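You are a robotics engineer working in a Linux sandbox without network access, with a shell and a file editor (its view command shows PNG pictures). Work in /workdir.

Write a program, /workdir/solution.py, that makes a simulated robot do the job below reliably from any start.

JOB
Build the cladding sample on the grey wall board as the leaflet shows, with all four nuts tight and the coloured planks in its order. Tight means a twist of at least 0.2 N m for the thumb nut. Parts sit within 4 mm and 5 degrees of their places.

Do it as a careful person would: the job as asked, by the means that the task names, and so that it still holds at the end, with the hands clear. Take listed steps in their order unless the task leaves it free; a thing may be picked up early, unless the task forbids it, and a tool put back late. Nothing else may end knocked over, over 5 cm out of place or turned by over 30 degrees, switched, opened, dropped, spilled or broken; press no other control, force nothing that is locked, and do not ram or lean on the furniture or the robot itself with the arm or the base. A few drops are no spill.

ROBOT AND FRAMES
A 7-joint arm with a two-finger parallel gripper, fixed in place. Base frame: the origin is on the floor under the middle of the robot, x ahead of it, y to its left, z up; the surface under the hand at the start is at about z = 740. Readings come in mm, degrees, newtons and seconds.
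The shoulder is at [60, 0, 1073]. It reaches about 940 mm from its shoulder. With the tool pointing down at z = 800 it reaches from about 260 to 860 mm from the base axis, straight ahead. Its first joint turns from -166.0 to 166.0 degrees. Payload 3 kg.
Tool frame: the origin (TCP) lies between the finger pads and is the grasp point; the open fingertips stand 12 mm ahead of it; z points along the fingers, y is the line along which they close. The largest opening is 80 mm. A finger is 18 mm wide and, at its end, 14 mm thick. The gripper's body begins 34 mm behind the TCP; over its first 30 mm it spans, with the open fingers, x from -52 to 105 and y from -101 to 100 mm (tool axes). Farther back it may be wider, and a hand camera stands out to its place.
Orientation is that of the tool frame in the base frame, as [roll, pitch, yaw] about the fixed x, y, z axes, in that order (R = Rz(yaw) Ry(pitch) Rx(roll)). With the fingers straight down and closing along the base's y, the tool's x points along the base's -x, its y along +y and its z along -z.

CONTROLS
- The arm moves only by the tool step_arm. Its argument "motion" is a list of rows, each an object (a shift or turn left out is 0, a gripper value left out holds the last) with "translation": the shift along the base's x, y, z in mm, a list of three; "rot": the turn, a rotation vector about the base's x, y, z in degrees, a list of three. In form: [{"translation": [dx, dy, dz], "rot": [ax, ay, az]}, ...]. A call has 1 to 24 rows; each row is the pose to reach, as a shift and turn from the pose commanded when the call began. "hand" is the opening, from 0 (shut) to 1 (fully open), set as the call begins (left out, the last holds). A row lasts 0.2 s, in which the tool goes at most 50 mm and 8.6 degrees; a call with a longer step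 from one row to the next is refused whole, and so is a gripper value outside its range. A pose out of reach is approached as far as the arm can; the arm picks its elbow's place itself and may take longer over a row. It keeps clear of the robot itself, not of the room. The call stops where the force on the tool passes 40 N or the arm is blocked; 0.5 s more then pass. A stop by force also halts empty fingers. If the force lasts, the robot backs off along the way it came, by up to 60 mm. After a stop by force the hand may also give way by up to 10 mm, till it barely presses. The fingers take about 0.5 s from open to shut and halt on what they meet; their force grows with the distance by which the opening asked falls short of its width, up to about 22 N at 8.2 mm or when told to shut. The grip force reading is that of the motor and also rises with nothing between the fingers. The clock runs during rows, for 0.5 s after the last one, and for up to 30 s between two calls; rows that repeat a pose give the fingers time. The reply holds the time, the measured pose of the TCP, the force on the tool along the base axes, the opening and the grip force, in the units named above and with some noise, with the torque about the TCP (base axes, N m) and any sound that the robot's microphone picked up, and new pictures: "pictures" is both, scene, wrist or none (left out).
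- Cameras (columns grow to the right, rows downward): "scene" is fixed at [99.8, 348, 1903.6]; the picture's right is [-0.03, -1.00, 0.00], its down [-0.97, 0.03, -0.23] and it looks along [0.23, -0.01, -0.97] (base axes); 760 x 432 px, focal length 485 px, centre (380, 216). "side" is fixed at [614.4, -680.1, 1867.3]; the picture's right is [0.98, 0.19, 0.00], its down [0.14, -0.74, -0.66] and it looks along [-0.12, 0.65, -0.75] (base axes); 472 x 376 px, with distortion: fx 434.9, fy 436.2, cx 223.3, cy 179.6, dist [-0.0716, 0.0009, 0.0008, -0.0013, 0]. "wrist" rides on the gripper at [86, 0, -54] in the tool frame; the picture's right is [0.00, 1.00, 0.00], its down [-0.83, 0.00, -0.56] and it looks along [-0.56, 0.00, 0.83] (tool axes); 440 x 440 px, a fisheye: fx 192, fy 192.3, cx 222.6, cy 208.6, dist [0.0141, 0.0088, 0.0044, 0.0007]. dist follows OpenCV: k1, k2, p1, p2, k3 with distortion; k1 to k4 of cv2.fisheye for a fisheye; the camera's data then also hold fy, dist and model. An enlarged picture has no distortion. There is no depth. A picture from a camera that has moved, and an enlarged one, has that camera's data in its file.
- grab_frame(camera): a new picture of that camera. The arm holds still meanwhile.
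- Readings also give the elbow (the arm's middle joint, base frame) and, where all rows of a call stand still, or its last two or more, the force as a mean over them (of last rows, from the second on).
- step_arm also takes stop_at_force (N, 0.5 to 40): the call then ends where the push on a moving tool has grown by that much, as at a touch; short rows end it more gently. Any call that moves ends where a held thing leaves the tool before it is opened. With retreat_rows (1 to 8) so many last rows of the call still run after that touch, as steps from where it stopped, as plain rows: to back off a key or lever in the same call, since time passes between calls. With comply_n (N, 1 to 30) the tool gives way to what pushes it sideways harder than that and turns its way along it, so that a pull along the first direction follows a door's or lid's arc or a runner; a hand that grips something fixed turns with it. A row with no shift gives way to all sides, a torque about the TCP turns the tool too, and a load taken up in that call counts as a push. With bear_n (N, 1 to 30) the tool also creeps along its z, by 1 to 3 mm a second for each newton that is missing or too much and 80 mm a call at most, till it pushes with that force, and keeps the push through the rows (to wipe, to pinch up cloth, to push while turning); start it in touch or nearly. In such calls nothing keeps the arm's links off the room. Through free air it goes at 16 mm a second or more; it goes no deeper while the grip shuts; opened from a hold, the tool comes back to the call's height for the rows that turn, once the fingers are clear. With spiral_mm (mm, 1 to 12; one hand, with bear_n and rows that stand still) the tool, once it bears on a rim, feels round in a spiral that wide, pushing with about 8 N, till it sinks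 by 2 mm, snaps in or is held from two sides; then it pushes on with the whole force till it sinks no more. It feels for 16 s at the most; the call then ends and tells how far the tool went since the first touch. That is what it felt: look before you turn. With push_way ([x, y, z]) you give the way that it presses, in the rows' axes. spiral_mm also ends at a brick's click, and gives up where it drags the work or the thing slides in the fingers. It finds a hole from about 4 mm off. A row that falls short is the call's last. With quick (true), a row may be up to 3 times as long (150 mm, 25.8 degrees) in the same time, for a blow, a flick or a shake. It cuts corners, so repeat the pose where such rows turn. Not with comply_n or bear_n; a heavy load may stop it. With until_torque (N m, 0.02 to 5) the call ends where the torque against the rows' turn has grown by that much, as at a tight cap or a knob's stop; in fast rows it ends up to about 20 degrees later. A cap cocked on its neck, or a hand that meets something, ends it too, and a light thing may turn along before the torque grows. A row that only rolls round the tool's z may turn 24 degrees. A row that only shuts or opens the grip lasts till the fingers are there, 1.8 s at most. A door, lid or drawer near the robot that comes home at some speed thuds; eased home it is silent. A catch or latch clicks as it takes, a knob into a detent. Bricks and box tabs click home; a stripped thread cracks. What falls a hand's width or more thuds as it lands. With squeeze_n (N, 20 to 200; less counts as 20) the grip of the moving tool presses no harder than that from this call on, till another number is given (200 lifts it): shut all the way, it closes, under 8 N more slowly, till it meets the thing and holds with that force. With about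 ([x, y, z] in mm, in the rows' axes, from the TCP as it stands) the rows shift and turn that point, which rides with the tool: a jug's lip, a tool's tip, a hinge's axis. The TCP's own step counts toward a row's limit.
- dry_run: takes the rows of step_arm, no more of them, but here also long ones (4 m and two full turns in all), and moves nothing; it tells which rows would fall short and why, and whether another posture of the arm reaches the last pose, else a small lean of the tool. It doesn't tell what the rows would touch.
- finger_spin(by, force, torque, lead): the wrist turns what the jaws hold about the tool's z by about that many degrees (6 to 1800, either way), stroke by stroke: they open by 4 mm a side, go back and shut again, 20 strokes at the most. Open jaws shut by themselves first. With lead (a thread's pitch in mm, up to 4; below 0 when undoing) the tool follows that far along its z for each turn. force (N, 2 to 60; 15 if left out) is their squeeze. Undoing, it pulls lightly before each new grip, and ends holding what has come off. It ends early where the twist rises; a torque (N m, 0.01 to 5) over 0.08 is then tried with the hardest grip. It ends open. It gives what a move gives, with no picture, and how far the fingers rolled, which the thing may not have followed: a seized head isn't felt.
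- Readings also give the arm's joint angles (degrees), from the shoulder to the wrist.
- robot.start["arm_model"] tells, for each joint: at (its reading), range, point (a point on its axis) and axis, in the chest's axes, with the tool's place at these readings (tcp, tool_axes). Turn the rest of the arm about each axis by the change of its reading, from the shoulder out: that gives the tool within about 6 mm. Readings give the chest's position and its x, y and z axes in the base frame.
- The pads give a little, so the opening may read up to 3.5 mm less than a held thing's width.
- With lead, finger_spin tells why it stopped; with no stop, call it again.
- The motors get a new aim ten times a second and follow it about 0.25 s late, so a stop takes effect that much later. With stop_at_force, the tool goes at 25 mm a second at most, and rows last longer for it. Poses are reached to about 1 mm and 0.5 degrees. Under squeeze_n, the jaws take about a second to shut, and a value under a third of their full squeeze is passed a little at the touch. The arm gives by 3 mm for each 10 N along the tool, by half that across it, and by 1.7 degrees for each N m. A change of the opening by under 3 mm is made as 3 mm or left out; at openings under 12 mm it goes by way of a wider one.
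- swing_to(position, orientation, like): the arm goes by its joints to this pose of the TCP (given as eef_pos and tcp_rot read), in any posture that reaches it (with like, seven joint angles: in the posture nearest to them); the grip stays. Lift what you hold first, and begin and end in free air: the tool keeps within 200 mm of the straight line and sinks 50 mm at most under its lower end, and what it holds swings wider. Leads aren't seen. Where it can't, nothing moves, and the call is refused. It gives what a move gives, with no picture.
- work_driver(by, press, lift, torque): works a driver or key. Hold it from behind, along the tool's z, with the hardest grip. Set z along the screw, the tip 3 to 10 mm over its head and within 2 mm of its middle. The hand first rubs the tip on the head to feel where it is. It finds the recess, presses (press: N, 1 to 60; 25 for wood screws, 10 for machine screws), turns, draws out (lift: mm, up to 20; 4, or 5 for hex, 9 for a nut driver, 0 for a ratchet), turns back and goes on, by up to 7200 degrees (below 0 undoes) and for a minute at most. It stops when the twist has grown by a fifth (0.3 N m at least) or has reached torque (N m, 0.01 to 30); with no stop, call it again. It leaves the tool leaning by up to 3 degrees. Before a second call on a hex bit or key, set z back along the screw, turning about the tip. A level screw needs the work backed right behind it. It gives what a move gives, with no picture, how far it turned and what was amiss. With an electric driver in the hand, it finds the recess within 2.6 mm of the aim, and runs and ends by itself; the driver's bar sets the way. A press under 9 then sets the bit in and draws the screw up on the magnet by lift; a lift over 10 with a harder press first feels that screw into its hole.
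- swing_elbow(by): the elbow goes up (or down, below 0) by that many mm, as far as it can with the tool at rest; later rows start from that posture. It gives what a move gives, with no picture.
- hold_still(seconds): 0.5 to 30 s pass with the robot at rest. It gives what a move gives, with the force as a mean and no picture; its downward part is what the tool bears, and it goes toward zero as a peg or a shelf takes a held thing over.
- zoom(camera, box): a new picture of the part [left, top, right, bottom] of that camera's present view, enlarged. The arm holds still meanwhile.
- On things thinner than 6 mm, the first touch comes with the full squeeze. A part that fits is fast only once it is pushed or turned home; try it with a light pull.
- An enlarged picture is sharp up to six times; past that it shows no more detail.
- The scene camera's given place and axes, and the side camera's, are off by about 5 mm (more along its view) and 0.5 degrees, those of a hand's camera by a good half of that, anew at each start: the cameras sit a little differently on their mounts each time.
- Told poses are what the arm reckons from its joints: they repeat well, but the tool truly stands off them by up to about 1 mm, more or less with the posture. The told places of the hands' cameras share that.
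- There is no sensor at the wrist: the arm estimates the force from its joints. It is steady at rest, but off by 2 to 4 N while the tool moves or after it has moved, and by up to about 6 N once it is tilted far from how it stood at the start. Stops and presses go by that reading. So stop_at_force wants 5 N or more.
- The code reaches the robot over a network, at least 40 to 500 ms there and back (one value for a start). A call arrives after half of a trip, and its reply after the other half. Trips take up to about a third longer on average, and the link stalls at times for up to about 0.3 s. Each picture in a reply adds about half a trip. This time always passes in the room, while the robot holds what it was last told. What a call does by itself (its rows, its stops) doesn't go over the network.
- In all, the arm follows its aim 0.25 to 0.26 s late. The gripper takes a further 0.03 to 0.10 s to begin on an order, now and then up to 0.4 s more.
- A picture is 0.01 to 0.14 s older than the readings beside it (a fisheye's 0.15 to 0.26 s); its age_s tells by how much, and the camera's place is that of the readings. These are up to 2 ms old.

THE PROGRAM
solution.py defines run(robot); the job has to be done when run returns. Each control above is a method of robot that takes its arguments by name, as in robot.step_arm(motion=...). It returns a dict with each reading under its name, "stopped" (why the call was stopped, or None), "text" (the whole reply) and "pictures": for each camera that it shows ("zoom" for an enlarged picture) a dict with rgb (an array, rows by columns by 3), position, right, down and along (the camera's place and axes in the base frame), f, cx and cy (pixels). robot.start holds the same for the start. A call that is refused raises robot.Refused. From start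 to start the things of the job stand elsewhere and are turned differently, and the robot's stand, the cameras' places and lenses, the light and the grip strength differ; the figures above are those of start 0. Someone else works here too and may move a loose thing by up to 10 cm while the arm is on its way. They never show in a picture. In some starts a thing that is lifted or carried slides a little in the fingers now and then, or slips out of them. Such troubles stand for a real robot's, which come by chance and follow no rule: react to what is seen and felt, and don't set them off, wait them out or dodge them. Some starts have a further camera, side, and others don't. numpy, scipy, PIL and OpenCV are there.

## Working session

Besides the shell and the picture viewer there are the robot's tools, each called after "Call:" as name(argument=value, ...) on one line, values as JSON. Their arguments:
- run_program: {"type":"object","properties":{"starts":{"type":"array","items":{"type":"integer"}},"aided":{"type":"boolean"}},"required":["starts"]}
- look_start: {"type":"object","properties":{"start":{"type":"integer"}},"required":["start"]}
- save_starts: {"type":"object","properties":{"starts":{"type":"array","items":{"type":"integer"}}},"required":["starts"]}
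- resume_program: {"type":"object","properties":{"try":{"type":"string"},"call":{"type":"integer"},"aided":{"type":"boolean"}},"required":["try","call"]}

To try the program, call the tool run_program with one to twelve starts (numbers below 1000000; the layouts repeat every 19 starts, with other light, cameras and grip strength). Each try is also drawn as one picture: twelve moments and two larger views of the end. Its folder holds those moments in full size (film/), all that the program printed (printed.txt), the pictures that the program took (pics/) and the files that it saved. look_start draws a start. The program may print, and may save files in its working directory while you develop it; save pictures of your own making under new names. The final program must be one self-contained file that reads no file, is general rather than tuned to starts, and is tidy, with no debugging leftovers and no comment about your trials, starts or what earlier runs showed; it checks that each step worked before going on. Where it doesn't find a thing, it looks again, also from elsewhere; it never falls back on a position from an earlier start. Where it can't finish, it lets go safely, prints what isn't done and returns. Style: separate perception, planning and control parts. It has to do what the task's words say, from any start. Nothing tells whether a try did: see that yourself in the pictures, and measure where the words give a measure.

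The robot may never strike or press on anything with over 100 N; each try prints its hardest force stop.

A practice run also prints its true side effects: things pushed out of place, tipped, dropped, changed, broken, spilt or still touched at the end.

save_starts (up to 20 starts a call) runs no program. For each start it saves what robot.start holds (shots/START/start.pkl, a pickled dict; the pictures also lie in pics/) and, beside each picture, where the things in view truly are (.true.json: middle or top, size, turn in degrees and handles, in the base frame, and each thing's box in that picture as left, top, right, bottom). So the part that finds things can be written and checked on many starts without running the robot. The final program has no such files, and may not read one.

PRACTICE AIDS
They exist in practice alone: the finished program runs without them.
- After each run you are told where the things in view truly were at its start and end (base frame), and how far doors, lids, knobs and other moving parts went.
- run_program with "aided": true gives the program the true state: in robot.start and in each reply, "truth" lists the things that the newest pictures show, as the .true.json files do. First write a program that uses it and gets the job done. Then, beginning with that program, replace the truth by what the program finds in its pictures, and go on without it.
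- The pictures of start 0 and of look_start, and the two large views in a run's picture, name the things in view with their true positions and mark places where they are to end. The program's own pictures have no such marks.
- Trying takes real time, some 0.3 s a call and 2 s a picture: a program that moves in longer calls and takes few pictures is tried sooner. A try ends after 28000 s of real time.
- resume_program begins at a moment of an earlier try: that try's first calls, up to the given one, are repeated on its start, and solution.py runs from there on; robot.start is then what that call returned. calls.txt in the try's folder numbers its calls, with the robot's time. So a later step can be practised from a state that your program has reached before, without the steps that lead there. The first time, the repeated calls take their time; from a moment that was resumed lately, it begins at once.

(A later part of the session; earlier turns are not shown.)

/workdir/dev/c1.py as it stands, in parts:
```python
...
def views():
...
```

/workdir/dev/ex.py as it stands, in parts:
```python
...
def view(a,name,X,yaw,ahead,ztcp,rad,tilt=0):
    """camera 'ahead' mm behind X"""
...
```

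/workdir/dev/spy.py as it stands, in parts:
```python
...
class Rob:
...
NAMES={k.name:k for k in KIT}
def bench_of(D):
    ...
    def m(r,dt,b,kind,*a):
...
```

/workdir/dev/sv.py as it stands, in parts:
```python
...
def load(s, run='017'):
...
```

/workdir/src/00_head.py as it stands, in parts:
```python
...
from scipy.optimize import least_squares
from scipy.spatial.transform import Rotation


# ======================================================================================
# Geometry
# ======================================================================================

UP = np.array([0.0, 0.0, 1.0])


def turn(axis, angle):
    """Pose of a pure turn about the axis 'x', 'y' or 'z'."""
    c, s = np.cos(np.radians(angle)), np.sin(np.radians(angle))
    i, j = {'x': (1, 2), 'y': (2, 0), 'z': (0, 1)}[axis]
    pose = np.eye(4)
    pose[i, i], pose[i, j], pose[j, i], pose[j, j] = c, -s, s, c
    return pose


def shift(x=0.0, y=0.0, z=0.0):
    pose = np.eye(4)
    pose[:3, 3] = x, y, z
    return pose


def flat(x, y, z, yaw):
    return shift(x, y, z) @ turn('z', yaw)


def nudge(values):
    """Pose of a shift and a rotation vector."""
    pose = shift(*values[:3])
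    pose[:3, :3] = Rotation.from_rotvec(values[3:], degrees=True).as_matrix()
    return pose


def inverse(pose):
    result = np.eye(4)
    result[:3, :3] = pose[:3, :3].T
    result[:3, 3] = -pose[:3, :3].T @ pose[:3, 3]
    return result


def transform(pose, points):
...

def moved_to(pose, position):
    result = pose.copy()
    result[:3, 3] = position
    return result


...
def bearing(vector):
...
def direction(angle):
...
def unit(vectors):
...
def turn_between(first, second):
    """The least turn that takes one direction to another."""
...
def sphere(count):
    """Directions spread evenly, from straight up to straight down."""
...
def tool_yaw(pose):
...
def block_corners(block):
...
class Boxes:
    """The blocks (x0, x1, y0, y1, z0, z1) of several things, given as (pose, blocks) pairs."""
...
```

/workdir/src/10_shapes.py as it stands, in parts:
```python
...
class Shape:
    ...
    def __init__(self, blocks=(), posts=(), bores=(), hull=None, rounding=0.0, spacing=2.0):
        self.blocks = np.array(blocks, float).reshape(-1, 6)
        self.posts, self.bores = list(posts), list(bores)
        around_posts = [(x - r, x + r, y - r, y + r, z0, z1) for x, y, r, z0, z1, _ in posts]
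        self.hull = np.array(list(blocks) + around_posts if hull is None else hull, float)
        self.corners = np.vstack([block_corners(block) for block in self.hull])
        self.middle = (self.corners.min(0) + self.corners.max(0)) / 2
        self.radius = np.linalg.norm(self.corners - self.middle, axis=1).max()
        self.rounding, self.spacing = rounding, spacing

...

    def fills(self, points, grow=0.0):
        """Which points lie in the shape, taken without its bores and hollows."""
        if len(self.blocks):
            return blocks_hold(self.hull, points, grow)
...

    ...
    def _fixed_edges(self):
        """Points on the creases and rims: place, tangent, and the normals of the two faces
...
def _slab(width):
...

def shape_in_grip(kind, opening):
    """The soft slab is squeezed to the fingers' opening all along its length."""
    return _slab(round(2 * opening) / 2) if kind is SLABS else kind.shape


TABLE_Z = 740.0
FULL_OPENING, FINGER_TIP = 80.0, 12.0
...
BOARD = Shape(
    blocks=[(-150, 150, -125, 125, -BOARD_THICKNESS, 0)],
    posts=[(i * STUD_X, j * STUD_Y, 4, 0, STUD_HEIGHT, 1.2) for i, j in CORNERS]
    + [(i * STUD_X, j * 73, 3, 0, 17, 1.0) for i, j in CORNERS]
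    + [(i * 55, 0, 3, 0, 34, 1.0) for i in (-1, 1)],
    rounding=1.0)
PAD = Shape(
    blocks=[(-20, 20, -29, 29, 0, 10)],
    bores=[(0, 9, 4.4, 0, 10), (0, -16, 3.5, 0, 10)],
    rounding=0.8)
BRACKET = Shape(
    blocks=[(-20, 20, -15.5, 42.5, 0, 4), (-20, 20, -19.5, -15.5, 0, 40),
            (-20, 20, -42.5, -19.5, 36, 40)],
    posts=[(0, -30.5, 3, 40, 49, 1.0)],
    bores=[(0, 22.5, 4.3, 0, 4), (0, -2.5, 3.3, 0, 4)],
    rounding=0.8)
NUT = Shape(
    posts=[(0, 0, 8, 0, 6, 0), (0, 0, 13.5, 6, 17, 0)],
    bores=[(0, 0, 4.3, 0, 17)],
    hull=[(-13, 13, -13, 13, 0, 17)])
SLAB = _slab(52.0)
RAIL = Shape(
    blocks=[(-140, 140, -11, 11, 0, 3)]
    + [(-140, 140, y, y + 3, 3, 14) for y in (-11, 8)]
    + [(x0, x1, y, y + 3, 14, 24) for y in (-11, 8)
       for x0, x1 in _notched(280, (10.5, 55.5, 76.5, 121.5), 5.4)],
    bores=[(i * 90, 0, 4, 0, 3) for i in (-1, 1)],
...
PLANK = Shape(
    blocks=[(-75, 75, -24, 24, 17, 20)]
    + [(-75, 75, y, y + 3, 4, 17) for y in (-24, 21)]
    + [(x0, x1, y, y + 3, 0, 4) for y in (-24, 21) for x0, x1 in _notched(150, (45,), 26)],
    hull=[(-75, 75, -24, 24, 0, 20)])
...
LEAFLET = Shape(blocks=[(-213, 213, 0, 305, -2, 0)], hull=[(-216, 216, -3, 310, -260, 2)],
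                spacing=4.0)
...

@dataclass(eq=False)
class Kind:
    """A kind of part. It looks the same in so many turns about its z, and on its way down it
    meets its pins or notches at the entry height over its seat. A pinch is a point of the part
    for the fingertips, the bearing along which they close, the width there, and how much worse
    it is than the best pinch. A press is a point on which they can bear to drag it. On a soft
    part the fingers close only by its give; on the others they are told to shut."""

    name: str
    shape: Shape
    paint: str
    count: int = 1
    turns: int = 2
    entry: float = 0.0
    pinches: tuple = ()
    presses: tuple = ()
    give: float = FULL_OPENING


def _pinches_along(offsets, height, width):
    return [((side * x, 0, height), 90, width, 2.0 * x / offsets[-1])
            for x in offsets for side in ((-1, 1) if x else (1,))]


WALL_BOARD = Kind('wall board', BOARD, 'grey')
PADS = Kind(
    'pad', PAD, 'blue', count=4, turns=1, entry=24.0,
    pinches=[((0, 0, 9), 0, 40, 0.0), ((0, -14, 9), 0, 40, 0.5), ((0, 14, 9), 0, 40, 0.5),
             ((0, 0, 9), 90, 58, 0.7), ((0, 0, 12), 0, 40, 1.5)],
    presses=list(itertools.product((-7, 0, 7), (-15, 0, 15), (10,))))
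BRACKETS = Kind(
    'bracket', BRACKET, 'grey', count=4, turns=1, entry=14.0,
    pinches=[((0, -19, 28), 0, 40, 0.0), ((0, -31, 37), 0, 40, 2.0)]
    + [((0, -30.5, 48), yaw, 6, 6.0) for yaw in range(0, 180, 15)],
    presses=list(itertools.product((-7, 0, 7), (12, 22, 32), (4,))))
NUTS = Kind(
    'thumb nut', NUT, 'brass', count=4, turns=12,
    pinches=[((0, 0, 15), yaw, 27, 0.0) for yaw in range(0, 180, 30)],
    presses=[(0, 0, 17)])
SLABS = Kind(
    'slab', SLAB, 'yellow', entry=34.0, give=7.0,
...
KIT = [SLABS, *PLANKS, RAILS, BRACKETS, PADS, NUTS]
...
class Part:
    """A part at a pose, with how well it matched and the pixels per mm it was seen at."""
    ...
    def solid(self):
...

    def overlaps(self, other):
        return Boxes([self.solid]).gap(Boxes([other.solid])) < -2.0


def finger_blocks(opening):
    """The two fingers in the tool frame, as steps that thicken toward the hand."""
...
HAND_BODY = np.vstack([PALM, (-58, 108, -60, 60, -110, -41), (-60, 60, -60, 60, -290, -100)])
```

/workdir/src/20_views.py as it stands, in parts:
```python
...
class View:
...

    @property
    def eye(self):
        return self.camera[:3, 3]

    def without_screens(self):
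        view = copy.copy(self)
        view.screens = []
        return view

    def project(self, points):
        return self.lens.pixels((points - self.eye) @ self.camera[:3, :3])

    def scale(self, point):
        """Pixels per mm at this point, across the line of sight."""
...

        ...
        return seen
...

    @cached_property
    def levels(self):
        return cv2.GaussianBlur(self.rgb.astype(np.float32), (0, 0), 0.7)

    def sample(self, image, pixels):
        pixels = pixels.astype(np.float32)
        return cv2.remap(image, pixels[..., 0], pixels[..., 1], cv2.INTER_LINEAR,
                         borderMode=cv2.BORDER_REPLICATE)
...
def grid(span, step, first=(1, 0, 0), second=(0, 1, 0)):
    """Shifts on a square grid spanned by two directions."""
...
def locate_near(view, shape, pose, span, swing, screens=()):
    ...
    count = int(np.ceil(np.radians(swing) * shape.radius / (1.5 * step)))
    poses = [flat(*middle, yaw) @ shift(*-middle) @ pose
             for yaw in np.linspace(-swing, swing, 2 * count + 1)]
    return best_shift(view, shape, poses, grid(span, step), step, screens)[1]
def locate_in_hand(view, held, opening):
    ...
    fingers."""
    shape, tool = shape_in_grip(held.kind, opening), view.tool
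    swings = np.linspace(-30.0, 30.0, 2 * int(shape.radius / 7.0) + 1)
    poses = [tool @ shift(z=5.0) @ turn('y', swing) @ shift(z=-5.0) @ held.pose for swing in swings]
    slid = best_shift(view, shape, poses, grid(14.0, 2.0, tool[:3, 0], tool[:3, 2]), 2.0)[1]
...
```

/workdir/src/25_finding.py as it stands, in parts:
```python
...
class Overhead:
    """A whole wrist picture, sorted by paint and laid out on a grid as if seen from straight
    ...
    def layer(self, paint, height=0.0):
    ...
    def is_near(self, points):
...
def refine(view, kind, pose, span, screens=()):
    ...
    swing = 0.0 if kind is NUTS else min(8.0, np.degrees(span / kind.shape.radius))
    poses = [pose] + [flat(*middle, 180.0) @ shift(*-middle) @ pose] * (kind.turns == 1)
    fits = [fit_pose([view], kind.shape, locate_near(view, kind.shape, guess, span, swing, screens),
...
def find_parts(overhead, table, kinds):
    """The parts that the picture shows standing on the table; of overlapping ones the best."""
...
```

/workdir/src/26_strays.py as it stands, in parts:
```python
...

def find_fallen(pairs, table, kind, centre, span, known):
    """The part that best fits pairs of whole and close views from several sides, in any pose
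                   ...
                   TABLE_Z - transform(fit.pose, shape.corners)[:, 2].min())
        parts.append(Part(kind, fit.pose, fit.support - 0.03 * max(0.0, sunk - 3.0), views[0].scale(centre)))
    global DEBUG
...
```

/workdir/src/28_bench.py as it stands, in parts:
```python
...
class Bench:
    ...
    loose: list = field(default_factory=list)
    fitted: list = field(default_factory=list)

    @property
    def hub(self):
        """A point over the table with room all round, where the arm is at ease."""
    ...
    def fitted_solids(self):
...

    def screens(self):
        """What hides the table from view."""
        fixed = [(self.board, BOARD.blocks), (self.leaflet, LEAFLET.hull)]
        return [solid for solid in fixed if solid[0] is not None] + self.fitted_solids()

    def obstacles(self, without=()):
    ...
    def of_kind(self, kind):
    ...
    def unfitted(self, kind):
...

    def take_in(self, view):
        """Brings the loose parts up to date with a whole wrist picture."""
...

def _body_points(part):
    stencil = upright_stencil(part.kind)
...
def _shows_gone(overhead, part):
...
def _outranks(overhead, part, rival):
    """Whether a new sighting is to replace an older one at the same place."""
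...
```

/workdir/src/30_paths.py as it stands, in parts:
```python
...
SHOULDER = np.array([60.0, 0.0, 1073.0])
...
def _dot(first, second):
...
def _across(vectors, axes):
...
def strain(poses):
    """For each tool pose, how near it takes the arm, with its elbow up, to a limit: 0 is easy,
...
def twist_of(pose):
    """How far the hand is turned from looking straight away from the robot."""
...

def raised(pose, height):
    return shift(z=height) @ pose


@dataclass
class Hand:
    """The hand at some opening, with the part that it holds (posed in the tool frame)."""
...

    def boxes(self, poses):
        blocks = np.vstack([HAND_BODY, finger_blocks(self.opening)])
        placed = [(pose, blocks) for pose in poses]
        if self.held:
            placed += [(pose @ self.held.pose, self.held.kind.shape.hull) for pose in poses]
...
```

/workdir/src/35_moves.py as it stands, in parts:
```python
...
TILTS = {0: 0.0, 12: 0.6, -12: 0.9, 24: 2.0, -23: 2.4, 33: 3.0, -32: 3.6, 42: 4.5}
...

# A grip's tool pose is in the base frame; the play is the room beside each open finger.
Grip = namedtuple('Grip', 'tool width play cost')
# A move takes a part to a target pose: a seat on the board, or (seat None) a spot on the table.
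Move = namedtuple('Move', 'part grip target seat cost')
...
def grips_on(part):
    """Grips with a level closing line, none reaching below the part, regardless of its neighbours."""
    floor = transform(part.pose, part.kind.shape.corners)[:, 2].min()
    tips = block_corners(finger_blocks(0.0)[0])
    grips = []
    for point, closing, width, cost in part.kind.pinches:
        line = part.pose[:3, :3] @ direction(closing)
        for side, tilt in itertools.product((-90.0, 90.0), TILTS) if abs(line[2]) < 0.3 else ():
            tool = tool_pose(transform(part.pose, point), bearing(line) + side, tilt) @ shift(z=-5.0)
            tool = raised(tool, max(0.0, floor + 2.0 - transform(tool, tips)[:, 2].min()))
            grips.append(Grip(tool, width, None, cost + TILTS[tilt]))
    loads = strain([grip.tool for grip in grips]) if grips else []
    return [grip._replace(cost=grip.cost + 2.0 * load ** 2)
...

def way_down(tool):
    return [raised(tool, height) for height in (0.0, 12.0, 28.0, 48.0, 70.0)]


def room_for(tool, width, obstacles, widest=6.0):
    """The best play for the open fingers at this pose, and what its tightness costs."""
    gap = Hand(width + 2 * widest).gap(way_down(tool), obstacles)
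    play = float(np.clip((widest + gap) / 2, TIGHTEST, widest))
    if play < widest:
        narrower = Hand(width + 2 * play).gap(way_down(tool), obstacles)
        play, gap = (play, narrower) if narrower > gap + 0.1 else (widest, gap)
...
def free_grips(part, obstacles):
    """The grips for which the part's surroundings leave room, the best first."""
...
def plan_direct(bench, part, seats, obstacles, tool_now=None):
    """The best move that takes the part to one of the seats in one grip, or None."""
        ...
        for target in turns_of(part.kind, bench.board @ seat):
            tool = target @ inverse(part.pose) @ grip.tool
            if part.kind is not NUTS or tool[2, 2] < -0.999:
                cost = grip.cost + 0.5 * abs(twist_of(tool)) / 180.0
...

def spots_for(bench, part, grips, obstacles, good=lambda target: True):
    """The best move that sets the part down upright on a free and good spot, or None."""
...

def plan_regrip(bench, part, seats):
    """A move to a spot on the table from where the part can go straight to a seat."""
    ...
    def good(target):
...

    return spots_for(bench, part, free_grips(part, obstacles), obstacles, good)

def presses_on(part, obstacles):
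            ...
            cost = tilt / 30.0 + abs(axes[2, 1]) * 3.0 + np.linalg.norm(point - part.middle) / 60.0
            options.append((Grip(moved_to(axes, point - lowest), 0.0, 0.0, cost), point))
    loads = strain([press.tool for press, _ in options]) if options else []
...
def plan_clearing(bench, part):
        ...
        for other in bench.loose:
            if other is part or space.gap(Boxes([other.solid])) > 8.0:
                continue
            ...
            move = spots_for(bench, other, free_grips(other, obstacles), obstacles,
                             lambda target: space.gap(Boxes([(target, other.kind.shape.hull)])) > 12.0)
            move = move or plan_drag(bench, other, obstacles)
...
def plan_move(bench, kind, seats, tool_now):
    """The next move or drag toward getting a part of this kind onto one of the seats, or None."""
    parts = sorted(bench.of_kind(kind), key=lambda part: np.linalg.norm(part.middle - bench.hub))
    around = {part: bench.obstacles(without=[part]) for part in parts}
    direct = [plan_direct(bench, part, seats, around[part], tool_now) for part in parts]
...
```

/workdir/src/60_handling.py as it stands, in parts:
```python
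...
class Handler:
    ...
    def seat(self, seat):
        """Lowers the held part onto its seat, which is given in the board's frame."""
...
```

View /workdir/pics/a.png

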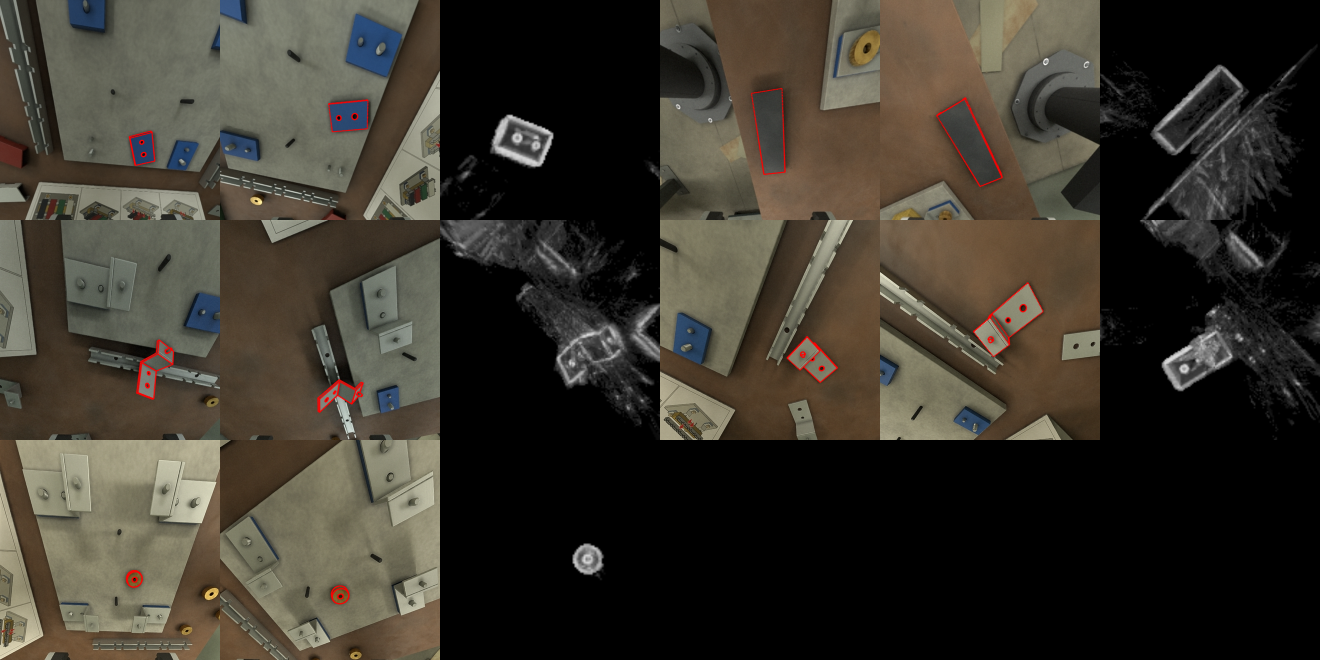

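```bash
cd /workdir; python3 - <<'EOF'
def edit(p,*pairs):
    s=open(p).read()
    for a,b in pairs:
        assert s.count(a)==1,(p,a,s.count(a))
        s=s.replace(a,b)
    open(p,'w').write(s)
def cut(p,a,b,new):
    s=open(p).read(); i=s.index(a); j=s.index(b,i) if b else len(s)
    open(p,'w').write(s[:i]+new+s[j:])

edit('src/00_head.py',("UP = np.array([0.0, 0.0, 1.0])\n","ALONG, ACROSS, UP = np.eye(3)\n"),
("def moved_to(","""def about(point, motion):
    \"\"\"The motion, made about this point in place of the origin.\"\"\"
    return shift(*point) @ motion @ shift(*-np.asarray(point))


def moved_to("""))

edit('src/10_shapes.py',
("""        self.hull = np.array(list(blocks) + around_posts if hull is None else hull, float)
""","""        solids = np.array(list(blocks) + around_posts, float)
        self.mass_centre = np.average((solids[:, 0::2] + solids[:, 1::2]) / 2, axis=0,
                                      weights=np.prod(solids[:, 1::2] - solids[:, 0::2], axis=1))
        self.hull = solids if hull is None else np.array(hull, float)
"""),
("""    def fills(self, points, grow=0.0):""","""    @cached_property
    def skin(self):
        \"\"\"The points on which it can come to rest.\"\"\"
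        points = np.vstack([self._fixed_edges[0], *map(block_corners, self.blocks)])
        return points[ConvexHull(points).vertices]

    def fills(self, points, grow=0.0):"""),
("""def shape_in_grip(kind, opening):
    \"\"\"The soft slab is squeezed to the fingers' opening all along its length.\"\"\"
    return _slab(round(2 * opening) / 2) if kind is SLABS else kind.shape
""","""def shape_in_grip(held, opening):
    \"\"\"The soft slab is squeezed to the fingers' opening all along its length.\"\"\"
    squeezed = held.kind is SLABS and abs(held.pose[1, 1]) > 0.9
    return _slab(round(2 * opening) / 2) if squeezed else held.kind.shape
"""))
edit('src/00_head.py',("from scipy.spatial.transform","from scipy.spatial import ConvexHull\nfrom scipy.spatial.transform"))
edit('src/20_views.py',("shape_in_grip(held.kind, opening)","shape_in_grip(held, opening)"),
("""    poses = [flat(*middle, yaw) @ shift(*-middle) @ pose
             for yaw in np.linspace(-swing, swing, 2 * count + 1)]""","""    poses = [about(middle, turn('z', yaw)) @ pose for yaw in np.linspace(-swing, swing, 2 * count + 1)]"""),
("tool @ shift(z=5.0) @ turn('y', swing) @ shift(z=-5.0) @ held.pose","tool @ about(5.0 * UP, turn('y', swing)) @ held.pose"))
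edit('src/25_finding.py',("[flat(*middle, 180.0) @ shift(*-middle) @ pose]","[about(middle, turn('z', 180.0)) @ pose]"))
cut('src/10_shapes.py',"@dataclass(eq=False)\nclass Kind:","KIT = [",'''@dataclass(eq=False)
class Kind:
    """A kind of part. It looks the same in so many turns about its z, and also upside down if it
    is two-faced. On its way down it meets its pins or notches at the entry height over its seat.
    A pinch is a point of the upright part for the fingertips, the bearing along which they close,
    the width there, and how much worse it is than the best pinch. The holds serve when it lies
    any other way: a point, the closing line and the width. A press is a point on which the fingers
    can bear to drag it. On a soft part they close only by its give; on others they are told to shut."""

    name: str
    shape: Shape
    paint: str
    count: int = 1
    turns: int = 2
    two_faced: bool = False
    entry: float = 0.0
    pinches: tuple = ()
    holds: tuple = ()
    presses: tuple = ()
    give: float = 0.0


def _pinches_along(offsets, height, width):
    return [((side * x, 0, height), 90, width, 2.0 * x / offsets[-1])
            for x in offsets for side in ((-1, 1) if x else (1,))]


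def _holds(line, width, xs, ys, zs):
    return [(point, line, width) for point in itertools.product(xs, ys, zs)]


WALL_BOARD = Kind('wall board', BOARD, 'grey')
PADS = Kind(
    'pad', PAD, 'blue', count=4, turns=1, two_faced=True, entry=24.0,
    pinches=[((0, 0, 9), 0, 40, 0.0), ((0, -14, 9), 0, 40, 0.5), ((0, 14, 9), 0, 40, 0.5),
             ((0, 0, 9), 90, 58, 0.7), ((0, 0, 12), 0, 40, 1.5)],
    holds=_holds(ALONG, 40, [0], [0, -20, 20], [5, 9]) + _holds(ACROSS, 58, [0, -13, 13], [0], [5, 9])
    + _holds(UP, 10, [0, -13, 13], [0, -21, 21], [5]),
    presses=list(itertools.product((-7, 0, 7), (-15, 0, 15), (10,))))
BRACKETS = Kind(
    'bracket', BRACKET, 'grey', count=4, turns=1, entry=14.0,
    pinches=[((0, -19, 28), 0, 40, 0.0), ((0, -31, 37), 0, 40, 2.0)]
    + [((0, -30.5, 48), yaw, 6, 6.0) for yaw in range(0, 180, 15)],
    holds=_holds(ALONG, 40, [0], [-17.5], [6, 20, 32]) + _holds(ALONG, 40, [0], [-31], [38])
    + _holds(ALONG, 40, [0], [0, 17, 33], [2]) + _holds(ACROSS, 4, [-13, 13], [-17.5], [15, 20, 25])
    + _holds(ACROSS, 62, [-12, 0, 12], [11.5], [2]) + _holds(ACROSS, 27, [-12, 0, 12], [-29], [38])
    + _holds(UP, 4, [-12, 12], [12, 33], [2]),
    presses=list(itertools.product((-7, 0, 7), (12, 22, 32), (4,))))
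NUTS = Kind(
    'thumb nut', NUT, 'brass', count=4, turns=12,
    pinches=[((0, 0, 15), yaw, 27, 0.0) for yaw in range(0, 180, 30)],
    holds=[((0, 0, 11.5), direction(yaw), 27) for yaw in range(0, 180, 15)] + [((0, 0, 8.5), UP, 17)],
    presses=[(0, 0, 17)])
SLABS = Kind(
    'slab', SLAB, 'yellow', two_faced=True, entry=34.0, give=7.0,
    pinches=_pinches_along((0, 25, 60, 100), 28, 52),
    holds=_holds(ACROSS, 52, [0, -30, 30, -85, 85], [0], [26])
    + _holds(UP, 40, [0, -30, 30, -85, 85], [-8, 8], [20]),
    presses=list(itertools.product((-85, -25, 25, 85), (-13, 0, 13), (40,))))
RAILS = Kind(
    'rail', RAIL, 'grey', count=2, entry=9.0,
    pinches=_pinches_along((0, 33, 66, 105, 128), 17, 22),
    holds=_holds(ACROSS, 22, [0, -33, 33, -66, 66, -100, 100], [0], [10, 16])
    + _holds(UP, 24, [0, -33, 33, -66, 66, -100, 100], [-3, 3], [12]))
PLANKS = [Kind(
    f'{paint} plank', PLANK, paint, entry=14.0,
    pinches=_pinches_along((0, 20, 45, 62), 17, 48),
    holds=_holds(ACROSS, 48, [0, -25, 25, -62, 62], [0], [8, 15])
    + _holds(UP, 20, [0, -20, 20, -66, 66], [-15, 15], [10]),
    presses=list(itertools.product((-50, -25, 0, 25, 50), (-8, 0, 8), (20,))))
    for paint in ('white', 'green', 'red', 'black')]
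''')
edit('src/10_shapes.py',("""    def overlaps(self, other):""","""    @property
    def is_upright(self):
        return self.pose[2, 2] > 0.9999

    @property
    def stands(self):
        \"\"\"Whether it is upright on the table, as the parts are laid out.\"\"\"
        return self.is_upright and abs(self.pose[2, 3] - TABLE_Z) < 0.1

    def overlaps(self, other):"""))

edit('src/26_strays.py',("def find_fallen(",'''def plainest(kind, pose):
    """Of the poses in which the part looks the same the plainest; quite upright, and on the
    table, if it nearly is."""
    middle = kind.shape.middle
    if kind.two_faced and pose[2, 2] < 0.0:
        pose = pose @ about(middle, turn('y', 180.0))
    lean = np.degrees(np.arccos(np.clip(pose[2, 2], -1.0, 1.0)))
    if np.radians(lean) * kind.shape.radius < 2.5 and lean < 4.0:
        pose = flat(*transform(pose, middle), bearing(pose[:3, 0])) @ shift(*-middle)
        return moved_to(pose, (*pose[:2, 3], TABLE_Z)) if pose[2, 3] < TABLE_Z + 2.5 else pose
    if kind is NUTS:
        return flat(*pose[:3, 3], bearing(pose[:3, 2])) @ turn('y', lean)
    return pose


def find_fallen('''),
("        parts.append(Part(kind, fit.pose, fit.support - 0.03 * max(0.0, sunk - 3.0), views[0].scale(centre)))",
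"""        match = fit.support - 0.03 * max(0.0, sunk - 3.0)
        parts.append(Part(kind, plainest(kind, fit.pose), match, views[0].scale(centre)))"""))
open('src/26_strays.py','a').write('''

def unexplained_paint(view, table, kind, solids):
    """The places on the table where a whole wrist picture shows this kind's paint, although no
    known thing is there."""
    overhead = Overhead(view, [(pose, blocks + (-5, 5, -5, 5, 0, 3)) for pose, blocks in solids])
    shown = ndimage.uniform_filter(overhead.layer(kind.paint, 12.0), 6) > 0.6
    labels, count = ndimage.label(shown & table.holds(overhead.points, 10.0) & overhead.is_near(overhead.points))
    return [overhead.points[labels == label].mean(0) for label in range(1, count + 1)]
''')

edit('src/28_bench.py',
("""    \"\"\"The table and what is on it. The poses of fitted parts are in the board's frame.\"\"\"""",
"""    \"\"\"The table and what is on it. The poses of fitted parts are in the board's frame. Mislaid
    parts lie somewhere near their poses; vanished ones were last seen at theirs.\"\"\""""),
("""    fitted: list = field(default_factory=list)
""","""    fitted: list = field(default_factory=list)
    mislaid: list = field(default_factory=list)
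    vanished: list = field(default_factory=list)
"""),
("""    def screens(self):
        \"\"\"What hides the table from view.\"\"\"
        fixed = [(self.board, BOARD.blocks), (self.leaflet, LEAFLET.hull)]
        return [solid for solid in fixed if solid[0] is not None] + self.fitted_solids()
""","""    def things(self):
        \"\"\"All that is known to be on the table, as (pose, shape).\"\"\"
        return ([(self.board, BOARD), (self.leaflet, LEAFLET)]
                + [(self.board @ part.pose, part.kind.shape) for part in self.fitted]
                + [(part.pose, part.kind.shape) for part in self.loose])

    def fallen(self):
        return sorted((part for part in self.loose if not part.stands), key=lambda part: -part.middle[2])

    def screens(self):
        \"\"\"What hides the table from view.\"\"\"
        fixed = [(self.board, BOARD.blocks), (self.leaflet, LEAFLET.hull)]
        return [solid for solid in fixed if solid[0] is not None] + self.fitted_solids()
"""))
cut('src/28_bench.py',"    def take_in(self, view):","def _body_points",'''    def forget(self, part):
        self.loose.remove(part)
        self.vanished.append(part)

    def take_in(self, view):
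        """Brings the parts that stand on the table up to date with a whole wrist picture."""
        fallen = self.fallen()
        overhead = Overhead(view, self.screens() + [part.solid for part in fallen])
        for part in [part for part in self.loose if part.stands and _shows_gone(overhead, part)]:
            self.forget(part)
        seen = find_parts(overhead, self.table, [kind for kind in KIT if self.unfitted(kind)])
        for part in seen:
            rivals = [other for other in self.loose if other.stands and part.overlaps(other)]
            if all(_outranks(overhead, part, rival) for rival in rivals):
                self.loose = [other for other in self.loose if other not in rivals] + [part]
        for kind in KIT:
            ranked = sorted(self.of_kind(kind), key=lambda part: (part.stands, -part.match - 0.2 * (part in seen)))
            self.loose = [part for part in self.loose if part not in ranked[self.unfitted(kind):]]


''')

edit('src/35_moves.py',
("""# A grip's tool pose is in the base frame; the play is the room beside each open finger.
Grip = namedtuple('Grip', 'tool width play cost')
""","""# A grip's tool pose is in the base frame, and the held part's pose in the tool frame. The play is
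# the room beside each open finger; the hand comes in from where it stands back by the stand-off.
Grip = namedtuple('Grip', 'tool held width play cost standoff', defaults=[25.0 * UP])
"""),
("""    tips = block_corners(finger_blocks(0.0)[0])
    grips = []
""","""    tips = block_corners(finger_blocks(0.0)[0])
    grips = []
"""),
("""        for side, tilt in itertools.product((-90.0, 90.0), TILTS) if abs(line[2]) < 0.3 else ():""","""        for side, tilt in itertools.product((-90.0, 90.0), TILTS):"""),
("""Grip(tool, width, None, cost + TILTS[tilt]))
    loads = strain""","""Grip(tool, inverse(tool) @ part.pose, width, None, cost + TILTS[tilt]))
    return within_reach(grips)


def within_reach(grips):
    loads = strain"""),
('''    """Grips with a level closing line, none reaching below the part, regardless of its neighbours."""''','''    """Grips on an upright part, none reaching below it, regardless of its neighbours."""'''),
("""def way_down(tool):
    return [raised(tool, height) for height in (0.0, 12.0, 28.0, 48.0, 70.0)]


def room_for(tool, width, obstacles, widest=6.0):
    \"\"\"The best play for the open fingers at this pose, and what its tightness costs.\"\"\"
    gap = Hand(width + 2 * widest).gap(way_down(tool), obstacles)
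""","""def way_down(tool, standoff=25.0 * UP):
    return [shift(*offset) @ tool for offset in (
        0.0 * standoff, 0.5 * standoff, standoff, standoff + 22.0 * UP, standoff + 45.0 * UP)]


def room_for(tool, width, obstacles, widest=6.0, standoff=25.0 * UP):
    \"\"\"The best play for the open fingers at this pose, and what its tightness costs.\"\"\"
    gap = Hand(width + 2 * widest).gap(way_down(tool, standoff), obstacles)
"""),
("narrower = Hand(width + 2 * play).gap(way_down(tool), obstacles)","narrower = Hand(width + 2 * play).gap(way_down(tool, standoff), obstacles)"),
("tool = target @ inverse(part.pose) @ grip.tool\n","tool = target @ inverse(grip.held)\n"),
("Grip(moved_to(axes, point - lowest), 0.0, 0.0, cost)","Grip(moved_to(axes, point - lowest), None, 0.0, 0.0, cost)"),
("    return spots_for(bench, part, free_grips(part, obstacles), obstacles, good)","    return spots_for(bench, part, free_grips(part, obstacles), obstacles, good=good)"),
("""                             lambda target: space.gap(""","""                             good=lambda target: space.gap("""),
("""            if other is part or space.gap""","""            if other is part or not other.stands or space.gap"""),
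("    parts = sorted(bench.of_kind(kind), key=lambda part: np.linalg.norm(part.middle - bench.hub))\n","""    rescues = (plan_rescue(bench, part, seats if part.kind is kind else []) for part in bench.fallen())
    rescue = next(filter(None, rescues), None)
    if rescue:
        return rescue
    parts = sorted((part for part in bench.of_kind(kind) if part.stands),
                   key=lambda part: np.linalg.norm(part.middle - bench.hub))
"""))
cut('src/35_moves.py',"def spots_for(","def plan_regrip",'''def spots_for(bench, part, grips, obstacles, lie=None, margin=24.0, good=lambda target: True):
    """The best move that sets the part down on a good spot with a free margin round it, or None.
    The lie is the part's pose over the spot, but for a turn; it is upright if left out."""
    table, grips = bench.table, grips[:6]
    lie = turn('z', bearing(part.pose[:3, 0])) if lie is None else lie
    points = transform(table.pose, grid(table.half.max(), 30.0))
    radii = np.linalg.norm((points - SHOULDER)[:, :2], axis=1)
    points = points[table.holds(points, 45.0) & (radii > 330.0) & (radii < 770.0)]
    yaws = np.arange(-180.0, 180.0, 20.0)
    targets = np.array([flat(*point, yaw) @ lie for point in points for yaw in yaws])
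    efforts = np.linalg.norm(points - part.pose[:3, 3], axis=1)[:, None] / 150.0 + np.abs(yaws) / 120.0
    tools = np.array([targets @ inverse(grip.held) for grip in grips])
    loads = strain(tools).reshape(len(tools), -1) if grips else np.zeros((0, len(targets)))
    costs = efforts.ravel() + 3.0 * loads ** 2 + np.array([grip.cost for grip in grips])[:, None]
    costs[loads > 0.9] = np.inf
    refused, tests = set(), 0
    for index in np.argsort(costs, axis=None)[:4000]:
        which, spot = np.unravel_index(index, costs.shape)
        if costs[which, spot] == np.inf or tests > 40:
            break
        if spot in refused:
            continue
        grip, target = grips[which], targets[spot]
        if not _is_free(table, part.kind.shape, target, obstacles, margin):
            refused.add(spot)
        elif room_for(tools[which, spot], grip.width, obstacles, 4.5)[1] < 1.0:
            tests += 1
            if good(target):
                return Move(part, grip, target, None, costs[which, spot])
            refused.add(spot)
    return None


def _is_free(table, shape, pose, obstacles, margin):
    level = flat(*pose[:2, 3], TABLE_Z, bearing(pose[:3, np.argmin(np.abs(pose[2, :2]))]))
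    corners = transform(inverse(level) @ pose, shape.corners)
    low, high = corners.min(0), corners.max(0)
    space = (low[0] - margin, high[0] + margin, low[1] - margin, high[1] + margin, 5.0, high[2] + 30.0)
    return (table.holds(transform(pose, shape.corners), margin).all()
            and Boxes([(level, [space])]).gap(obstacles) > 0.0)


''')
open('src/36_rescue.py','w').write('''

# ======================================================================================
# Planning: setting a fallen part back on its feet
# ======================================================================================

WAYS_UP = sphere(3000)
HOLD_TILTS = (0, 12, -12, 24, -22, 33, -30, 41)
LAYING_TILTS = (0, 15, -15, 28, -26, 38, -33, 46, -40, 54)
LAYING_ROLLS = (0, 15, -15, 30, -30, 45, -45, 55, -55)
HIGHEST_RELEASE = 55.0


def holds_on(part):
    """Grips on a part that lies any way. The fingers may close a little askew, and so turn it."""
    floor = transform(part.pose, part.kind.shape.skin)[:, 2].min()
    grips = []
    for (point, line, width), side in itertools.product(part.kind.holds, (-1.0, 1.0)):
        point, line = transform(part.pose, point), side * part.pose[:3, :3] @ line
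        slope = np.degrees(np.arcsin(np.clip(line[2], -1.0, 1.0)))
        rolls = [roll for roll in {slope, 0.0, slope - 12.0, slope + 12.0, slope - 22.0, slope + 22.0}
                 if abs(roll - slope) < 23.0 and abs(roll) < 33.0]
        for roll, tilt in itertools.product(rolls, HOLD_TILTS):
            tool = flat(*point, bearing(line) - 90.0) @ turn('x', roll) @ turn('y', 180.0 + tilt) @ shift(z=-5.0)
            slant = 12.0 * np.sin(np.radians(abs(roll - slope)))
            tips = np.vstack([block_corners(block) for block in finger_blocks(width + 2 * slant + 8.0)[[0, 4]]])
            tool = raised(tool, max(0.0, floor + 2.0 - transform(tool, tips)[:, 2].min()))
            aside, _, depth = transform(inverse(tool), point)
            if depth < FINGER_TIP - 0.5 and abs(aside) < 8.0:
                turned = about(point, turn_between(line, tool[:3, 1])) @ part.pose
                held = inverse(tool) @ turned
                held[1, 3] -= transform(inverse(tool), point)[1]
                cost = (abs(tilt) / 14.0 + abs(roll) / 20.0 + abs(roll - slope) / 8.0 + (depth - 5.0) / 5.0
                        + np.linalg.norm(point - transform(part.pose, part.kind.shape.mass_centre)) / 35.0)
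                grips.append(Grip(tool, held, width, slant, cost, -28.0 * tool[:3, 2]))
    return within_reach(grips)


def free_holds(part, obstacles):
    """The holds for which the part itself and its surroundings leave room, the best first."""
    grips, blocks = [], part.kind.shape.blocks
    for grip in holds_on(part):
        if Boxes([(np.eye(4), finger_blocks(grip.width + 2.0))]).gap(Boxes([(grip.held, blocks)])) < 0.5:
            continue
        play, cost = room_for(grip.tool, grip.width + 2 * grip.play, obstacles, 5.0, grip.standoff)
        hand = Hand(grip.width + 2 * (grip.play + play))
        if (cost < np.inf and hand.opening <= FULL_OPENING
                and hand.gap(way_down(grip.tool, grip.standoff), Boxes([(part.pose, blocks)])) > 1.0):
            grips.append(grip._replace(play=grip.play + play, cost=grip.cost + cost))
    return sorted(grips, key=lambda grip: grip.cost)


@functools.cache
def toppling(kind):
    """For each of the ways up in which a part may be let go on the table: how far from upright
    it may at worst come to rest, and how far it topples on the way."""
    ups, arms = WAYS_UP, kind.shape.mass_centre - kind.shape.skin
    for _ in range(300):
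        arm = arms[(ups @ arms.T).argmax(1)]
        ups = unit(ups - np.radians(0.7) * _across(arm, ups))
    leans = np.degrees(np.arccos(np.clip(np.abs(ups[:, 2]) if kind.two_faced else ups[:, 2], -1, 1)))
    near = WAYS_UP @ WAYS_UP.T > np.cos(np.radians(6.0))
    return (near * leans).max(1), np.degrees(np.arccos(np.clip(_dot(ups, WAYS_UP)[:, 0], -1, 1)))


def ways_to_lay(kind, grip):
    """The cheapest poses over a spot in which to let go of a part in this grip, with their costs.
    A part that cannot be set upright at once is left to topple toward it."""
    heading = turn('z', tool_yaw(grip.tool))
    tools = [heading @ turn('x', roll) @ turn('y', 180.0 + tilt)
             for roll, tilt in itertools.product(LAYING_ROLLS, LAYING_TILTS)]
    tools.append(turn_between((grip.tool @ grip.held)[:3, 2], UP) @ moved_to(grip.tool, 0.0))
    tools = np.array(tools)
    poses = tools @ grip.held
    hand = np.vstack([block_corners(block) for block in Hand(grip.width + 9.0).blocks])
    lowest = (poses[:, 2, :3] @ kind.shape.skin.T).min(1) + poses[:, 2, 3]
    drops = np.maximum(0.0, lowest + 2.0 - (tools[:, 2, :3] @ hand.T).min(1))
    leans, falls = (values[(poses[:, 2, :3] @ WAYS_UP.T).argmax(1)] for values in toppling(kind))
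    costs = leans / 5.0 + falls / 15.0 + drops / 5.0 + 4.0 * (1.0 + tools[:, 2, 2]) + 3.0 * np.abs(tools[:, 2, 1])
    costs[(drops > HIGHEST_RELEASE) | (tools[:, 2, 2] > -0.45)] = np.inf
    return [(costs[i], shift(*-transform(poses[i], kind.shape.middle)[:2], drops[i] - lowest[i]) @ poses[i])
            for i in np.argsort(costs)[:4] if costs[i] < np.inf]


def plan_rescue(bench, part, seats):
    """The next move for a fallen part, or None: to a seat if it is upright, or else to the table."""
    obstacles = bench.obstacles(without=[part])
    if part.is_upright:
        move = (plan_direct(bench, part, seats, obstacles)
                or spots_for(bench, part, free_grips(part, obstacles), obstacles))
        if move:
            return move
    options = [(grip.cost + cost, grip, lie) for grip in free_holds(part, obstacles)
               for cost, lie in ways_to_lay(part.kind, grip)]
    options.sort(key=lambda option: option[0])
    for _, grip, lie in options[:12] + options[12::max(1, len(options) // 20)]:
        move = spots_for(bench, part, [grip], obstacles, lie, 24.0 if lie[2, 2] > 0.99 else 40.0)
        if move:
            return move
    return None
''')
edit('src/30_paths.py',("""    def boxes(self, poses):
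        blocks = np.vstack([HAND_BODY, finger_blocks(self.opening)])
        placed = [(pose, blocks) for pose in poses]
""","""    @cached_property
    def blocks(self):
        return np.vstack([HAND_BODY, finger_blocks(self.opening)])

    def boxes(self, poses):
        placed = [(pose, self.blocks) for pose in poses]
"""),("\n\n\n\ndef raised","\n\n\ndef raised"))
EOF
cat dev/off.py dev/all.sh; cat > dev/rs.py <<'EOF'
import spy
from lib import *
def tl(t): return 'incl%.0f roll%.0f tilt%.0f tw%.0f s%.2f'%(np.degrees(np.arccos(-t[2,2])),np.degrees(np.arcsin(t[2,1])),np.degrees(np.arcsin(t[2,0])),twist_of(t),strain([t])[0])
def rest(kind,up):
    arms=kind.shape.mass_centre-kind.shape.skin
    for st in np.r_[np.full(300,.7),np.geomspace(.7,.02,40)]:
        a=arms[(arms@up).argmax()]; up=unit(up-np.radians(st)*unit(a-(a@up)*up))
    return up
def lay(kind,pose):
    up=rest(kind,pose[2,:3]); m=transform(pose,kind.shape.middle)
    p=about(m,turn_between(pose[:3,:3]@up,UP))@pose
    return plainest(kind,raised(p,TABLE_Z-transform(p,kind.shape.skin)[:,2].min()))
if __name__=='__main__':
  for name,sn,Rs in (('thumb nut',235,[turn('x',180),turn('x',90)]),('bracket',130,[turn('y',90),turn('x',-148),turn('x',57)]),('rail',130,[turn('x',90),turn('x',180)]),('slab',130,[turn('x',90)]),('red plank',130,[turn('x',90),turn('x',180)]),('pad',47,[turn('y',90)])):
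    import glob
    f=min(glob.glob('runs/031_start48/s*.pkl'),key=lambda f:abs(int(f[-8:-4])-sn))
    for Rr in Rs:
        b=spy.bench_of(pickle.load(open(f,'rb'))); k=spy.NAMES[name]; p=min(b.of_kind(k),key=lambda p:np.linalg.norm(p.middle-b.hub))
        p.pose=lay(k,p.pose@about(k.shape.middle,Rr)); print(name,'up',p.pose[2,:3],'at',p.middle)
        for i in range(4):
            if p.stands: break
            t=time.process_time(); m=plan_rescue(b,p,[])
            if not m: print('   NONE'); break
            p.pose=lay(k,m.target)
            print('   pick',tl(m.grip.tool),'w%d'%m.grip.width,'| lay',tl(m.target@inverse(m.grip.held)),'drop%.0f'%(transform(m.target,k.shape.skin)[:,2].min()-740),'up',m.target[2,:3],'->',p.pose[2,:3],'cpu%.1f'%(time.process_time()-t))
EOF
python3 dev/rs.py
```

```text
from sv import *
import glob
NAMES={k.name:k for k in KIT}
def kind_of(n):
    return {'thermal pad':PADS,'wall bracket':BRACKETS,'insulation slab':SLABS,'carrier rail':RAILS}.get(n) or NAMES.get(n)
def bench_for(i):
    D=pickle.load(open(sorted(glob.glob(f'/workdir/runs/01[78]_start{i+19}/survey.pkl'))[-1],'rb'))
    return Bench(Table(*D['table']),D['board'],D['leaflet'],[Part(NAMES[n],p,m,d) for n,p,m,d in D['loose']])
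def seats_for(kind,b):
    if kind is PADS: S=[flat(i*90,j*89,0,0 if j>0 else 180) for i,j in CORNERS]
    elif kind is BRACKETS: S=[flat(i*90,j*75.5,10,0 if j>0 else 180) for i,j in CORNERS]
    elif kind is NUTS: S=[flat(i*90,j*98,24,0) for i,j in CORNERS]
    elif kind is SLABS: S=[np.eye(4)]
    elif kind is RAILS: S=[shift(0,j*45,50) for j in (1,-1)]
    else: S=[flat(PLANK_PLACES[PLANKS.index(kind)],0,60,90)]
    return [s for s in S if not any(p.kind is kind and distance(p.pose,s)<20 for p in b.fitted)]
def tilt(t): return round(np.degrees(np.arcsin(t[2,0])))
def sim(i):
    b=bench_for(i); tool=tool_pose((*b.hub[:2],950),45); out=[]; T0=time.time()
    for kind in [PADS,BRACKETS,NUTS,SLABS,RAILS,*PLANKS]:
        n=0
        while b.of_kind(kind) and n<10:
            n+=1; t0=time.time(); m=plan_move(b,kind,seats_for(kind,b),tool); dt=time.time()-t0
            if m is None:
                out.append('NO-%s(r%s)'%(kind.name,[int(np.linalg.norm((p.middle-SHOULDER)[:2])) for p in b.of_kind(kind)])); b.loose=[p for p in b.loose if p.kind is not kind]; break
            ob=b.obstacles(); hand=Hand(m.grip.width+2*m.grip.play); hov=clear_above(m.grip.tool,hand,ob,70)
            r1=plan_route(tool,hov,hand,ob,b.hub)
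            if isinstance(m,Drag):
                m.part.pose=shift(*m.slide)@m.part.pose; tool=raised(shift(*m.slide)@m.grip.tool,70)
                out.append('DRAG-%s:%.1f/t%.0f/tw%.0f/s%.2f/L%.0f%s(%.0fs)'%(m.part.kind.name[:3],m.cost,np.degrees(np.arccos(-m.grip.tool[2,2])),twist_of(m.grip.tool),strain([m.grip.tool])[0],np.linalg.norm(m.slide),' R1!' if r1 is None else '',dt)); continue
            b.loose.remove(m.part); ob=b.obstacles(); held=Part(m.part.kind,inverse(m.grip.tool)@m.part.pose); hand=Hand(m.grip.width,held)
            goal=m.target@inverse(held.pose); a=clear_above(m.grip.tool,hand,ob,40); g=clear_above(goal,hand,ob,50)
            r2=plan_route(a,g,hand,ob,b.hub); tool=raised(goal,70)
            if m.seat is None: b.loose.append(Part(m.part.kind,m.target))
            else: b.fitted.append(Part(kind,shift(z=-10*(kind is NUTS))@inverse(b.board)@m.target))
            if m.cost>3.5 or m.seat is None or r1 is None or r2 is None or dt>2:
                out.append('%s%s:%.1f/t%d/p%.1f%s%s%s'%('>' if m.seat is None else '',m.part.kind.name[:3]+'PIN'*(m.grip.width==6),m.cost,tilt(m.grip.tool),m.grip.play,' R1!' if r1 is None else '',' R2!' if r2 is None else '','(%.0fs)'%dt if dt>2 else ''))
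    print(i,'%.0fs'%(time.time()-T0),' '.join(out),flush=True)
if __name__=='__main__':
    for i in (map(int,sys.argv[1:]) if sys.argv[1:] else range(19)): sim(i)
cd /workdir; python3 dev/off.py 0 1 2 3 4 5 6 7 8 9 > /tmp/o1 2>&1 & python3 dev/off.py 10 11 12 13 14 15 16 17 18 > /tmp/o2 2>&1; wait; cat /tmp/o1 /tmp/o2
thumb nut up [-0.  0. -1.] at [316.76 307.45 748.5 ]
   pick incl12 roll0 tilt-12 tw29 s0.57 w27 | lay incl54 roll-0 tilt54 tw9 s0.02 drop5 up [ 0.46  0.79 -0.41] -> [-1.  0. -0.] cpu1.1
   pick incl12 roll0 tilt-12 tw9 s0.39 w27 | lay incl46 roll0 tilt46 tw9 s0.02 drop0 up [-0.53 -0.    0.85] -> [0. 0. 1.] cpu0.7
thumb nut up [-1.  0. -0.] at [316.76 307.45 753.5 ]
   pick incl12 roll0 tilt-12 tw41 s0.93 w27 | lay incl46 roll0 tilt46 tw18 s0.07 drop0 up [-0.53 -0.    0.85] -> [0. 0. 1.] cpu0.5
bracket up [-1.  0. -0.] at [206.98 539.18 760.01]
   pick incl0 roll-0 tilt-0 tw92 s0.00 w4 | lay incl54 roll-0 tilt54 tw-12 s0.03 drop0 up [-0.59  0.    0.81] -> [0. 0. 1.] cpu2.2
bracket up [-0.   -0.54 -0.84] at [206.98 539.18 745.45]
   pick incl41 roll0 tilt41 tw3 s0.00 w40 | lay incl40 roll0 tilt-40 tw125 s0.27 drop0 up [-0.   -0.92  0.4 ] -> [0. 0. 1.] cpu1.3
bracket up [0.   0.84 0.54] at [206.98 539.18 769.63]
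   pick incl0 roll-0 tilt-0 tw3 s0.00 w40 | lay incl46 roll-0 tilt46 tw3 s0.00 drop0 up [-0.    0.2   0.98] -> [0. 0. 1.] cpu1.4
rail up [0. 1. 0.] at [368.41 465.19 751.  ]
   pick incl0 roll0 tilt-0 tw168 s0.22 w24 | lay incl63 roll55 tilt21 tw123 s0.42 drop0 up [0.35 0.45 0.82] -> [-0.    0.32  0.95] cpu4.9
   pick incl19 roll19 tilt-0 tw-23 s0.52 w22 | lay incl0 roll0 tilt-0 tw-23 s0.00 drop0 up [-0.  0.  1.] -> [0. 0. 1.] cpu2.0
rail up [-0. -0. -1.] at [368.41 465.19 752.  ]
   pick incl12 roll0 tilt-12 tw-12 s0.00 w22 | lay incl63 roll-55 tilt21 tw22 s0.34 drop1 up [-0.44  0.82 -0.37] -> [-0.    0.99 -0.11] cpu1.2
   pick incl30 roll0 tilt-30 tw157 s0.11 w24 | lay incl59 roll30 tilt44 tw75 s0.22 drop0 up [0.86 0.09 0.5 ] -> [0. 0. 1.] cpu4.8
slab up [0. 1. 0.] at [767.57 -24.94 766.  ]
   NONE
red plank up [ 0.  1. -0.] at [896.9  196.48 764.  ]
   NONE
red plank up [-0. -0. -1.] at [896.9  196.48 750.  ]
   NONE
pad up [ 1. -0.  0.] at [237.24 321.38 760.  ]
   pick incl0 roll-0 tilt-0 tw-46 s0.00 w58 | lay incl46 roll-0 tilt46 tw-48 s0.21 drop0 up [ 0.69 -0.    0.72] -> [0. 0. 1.] cpu1.9
```

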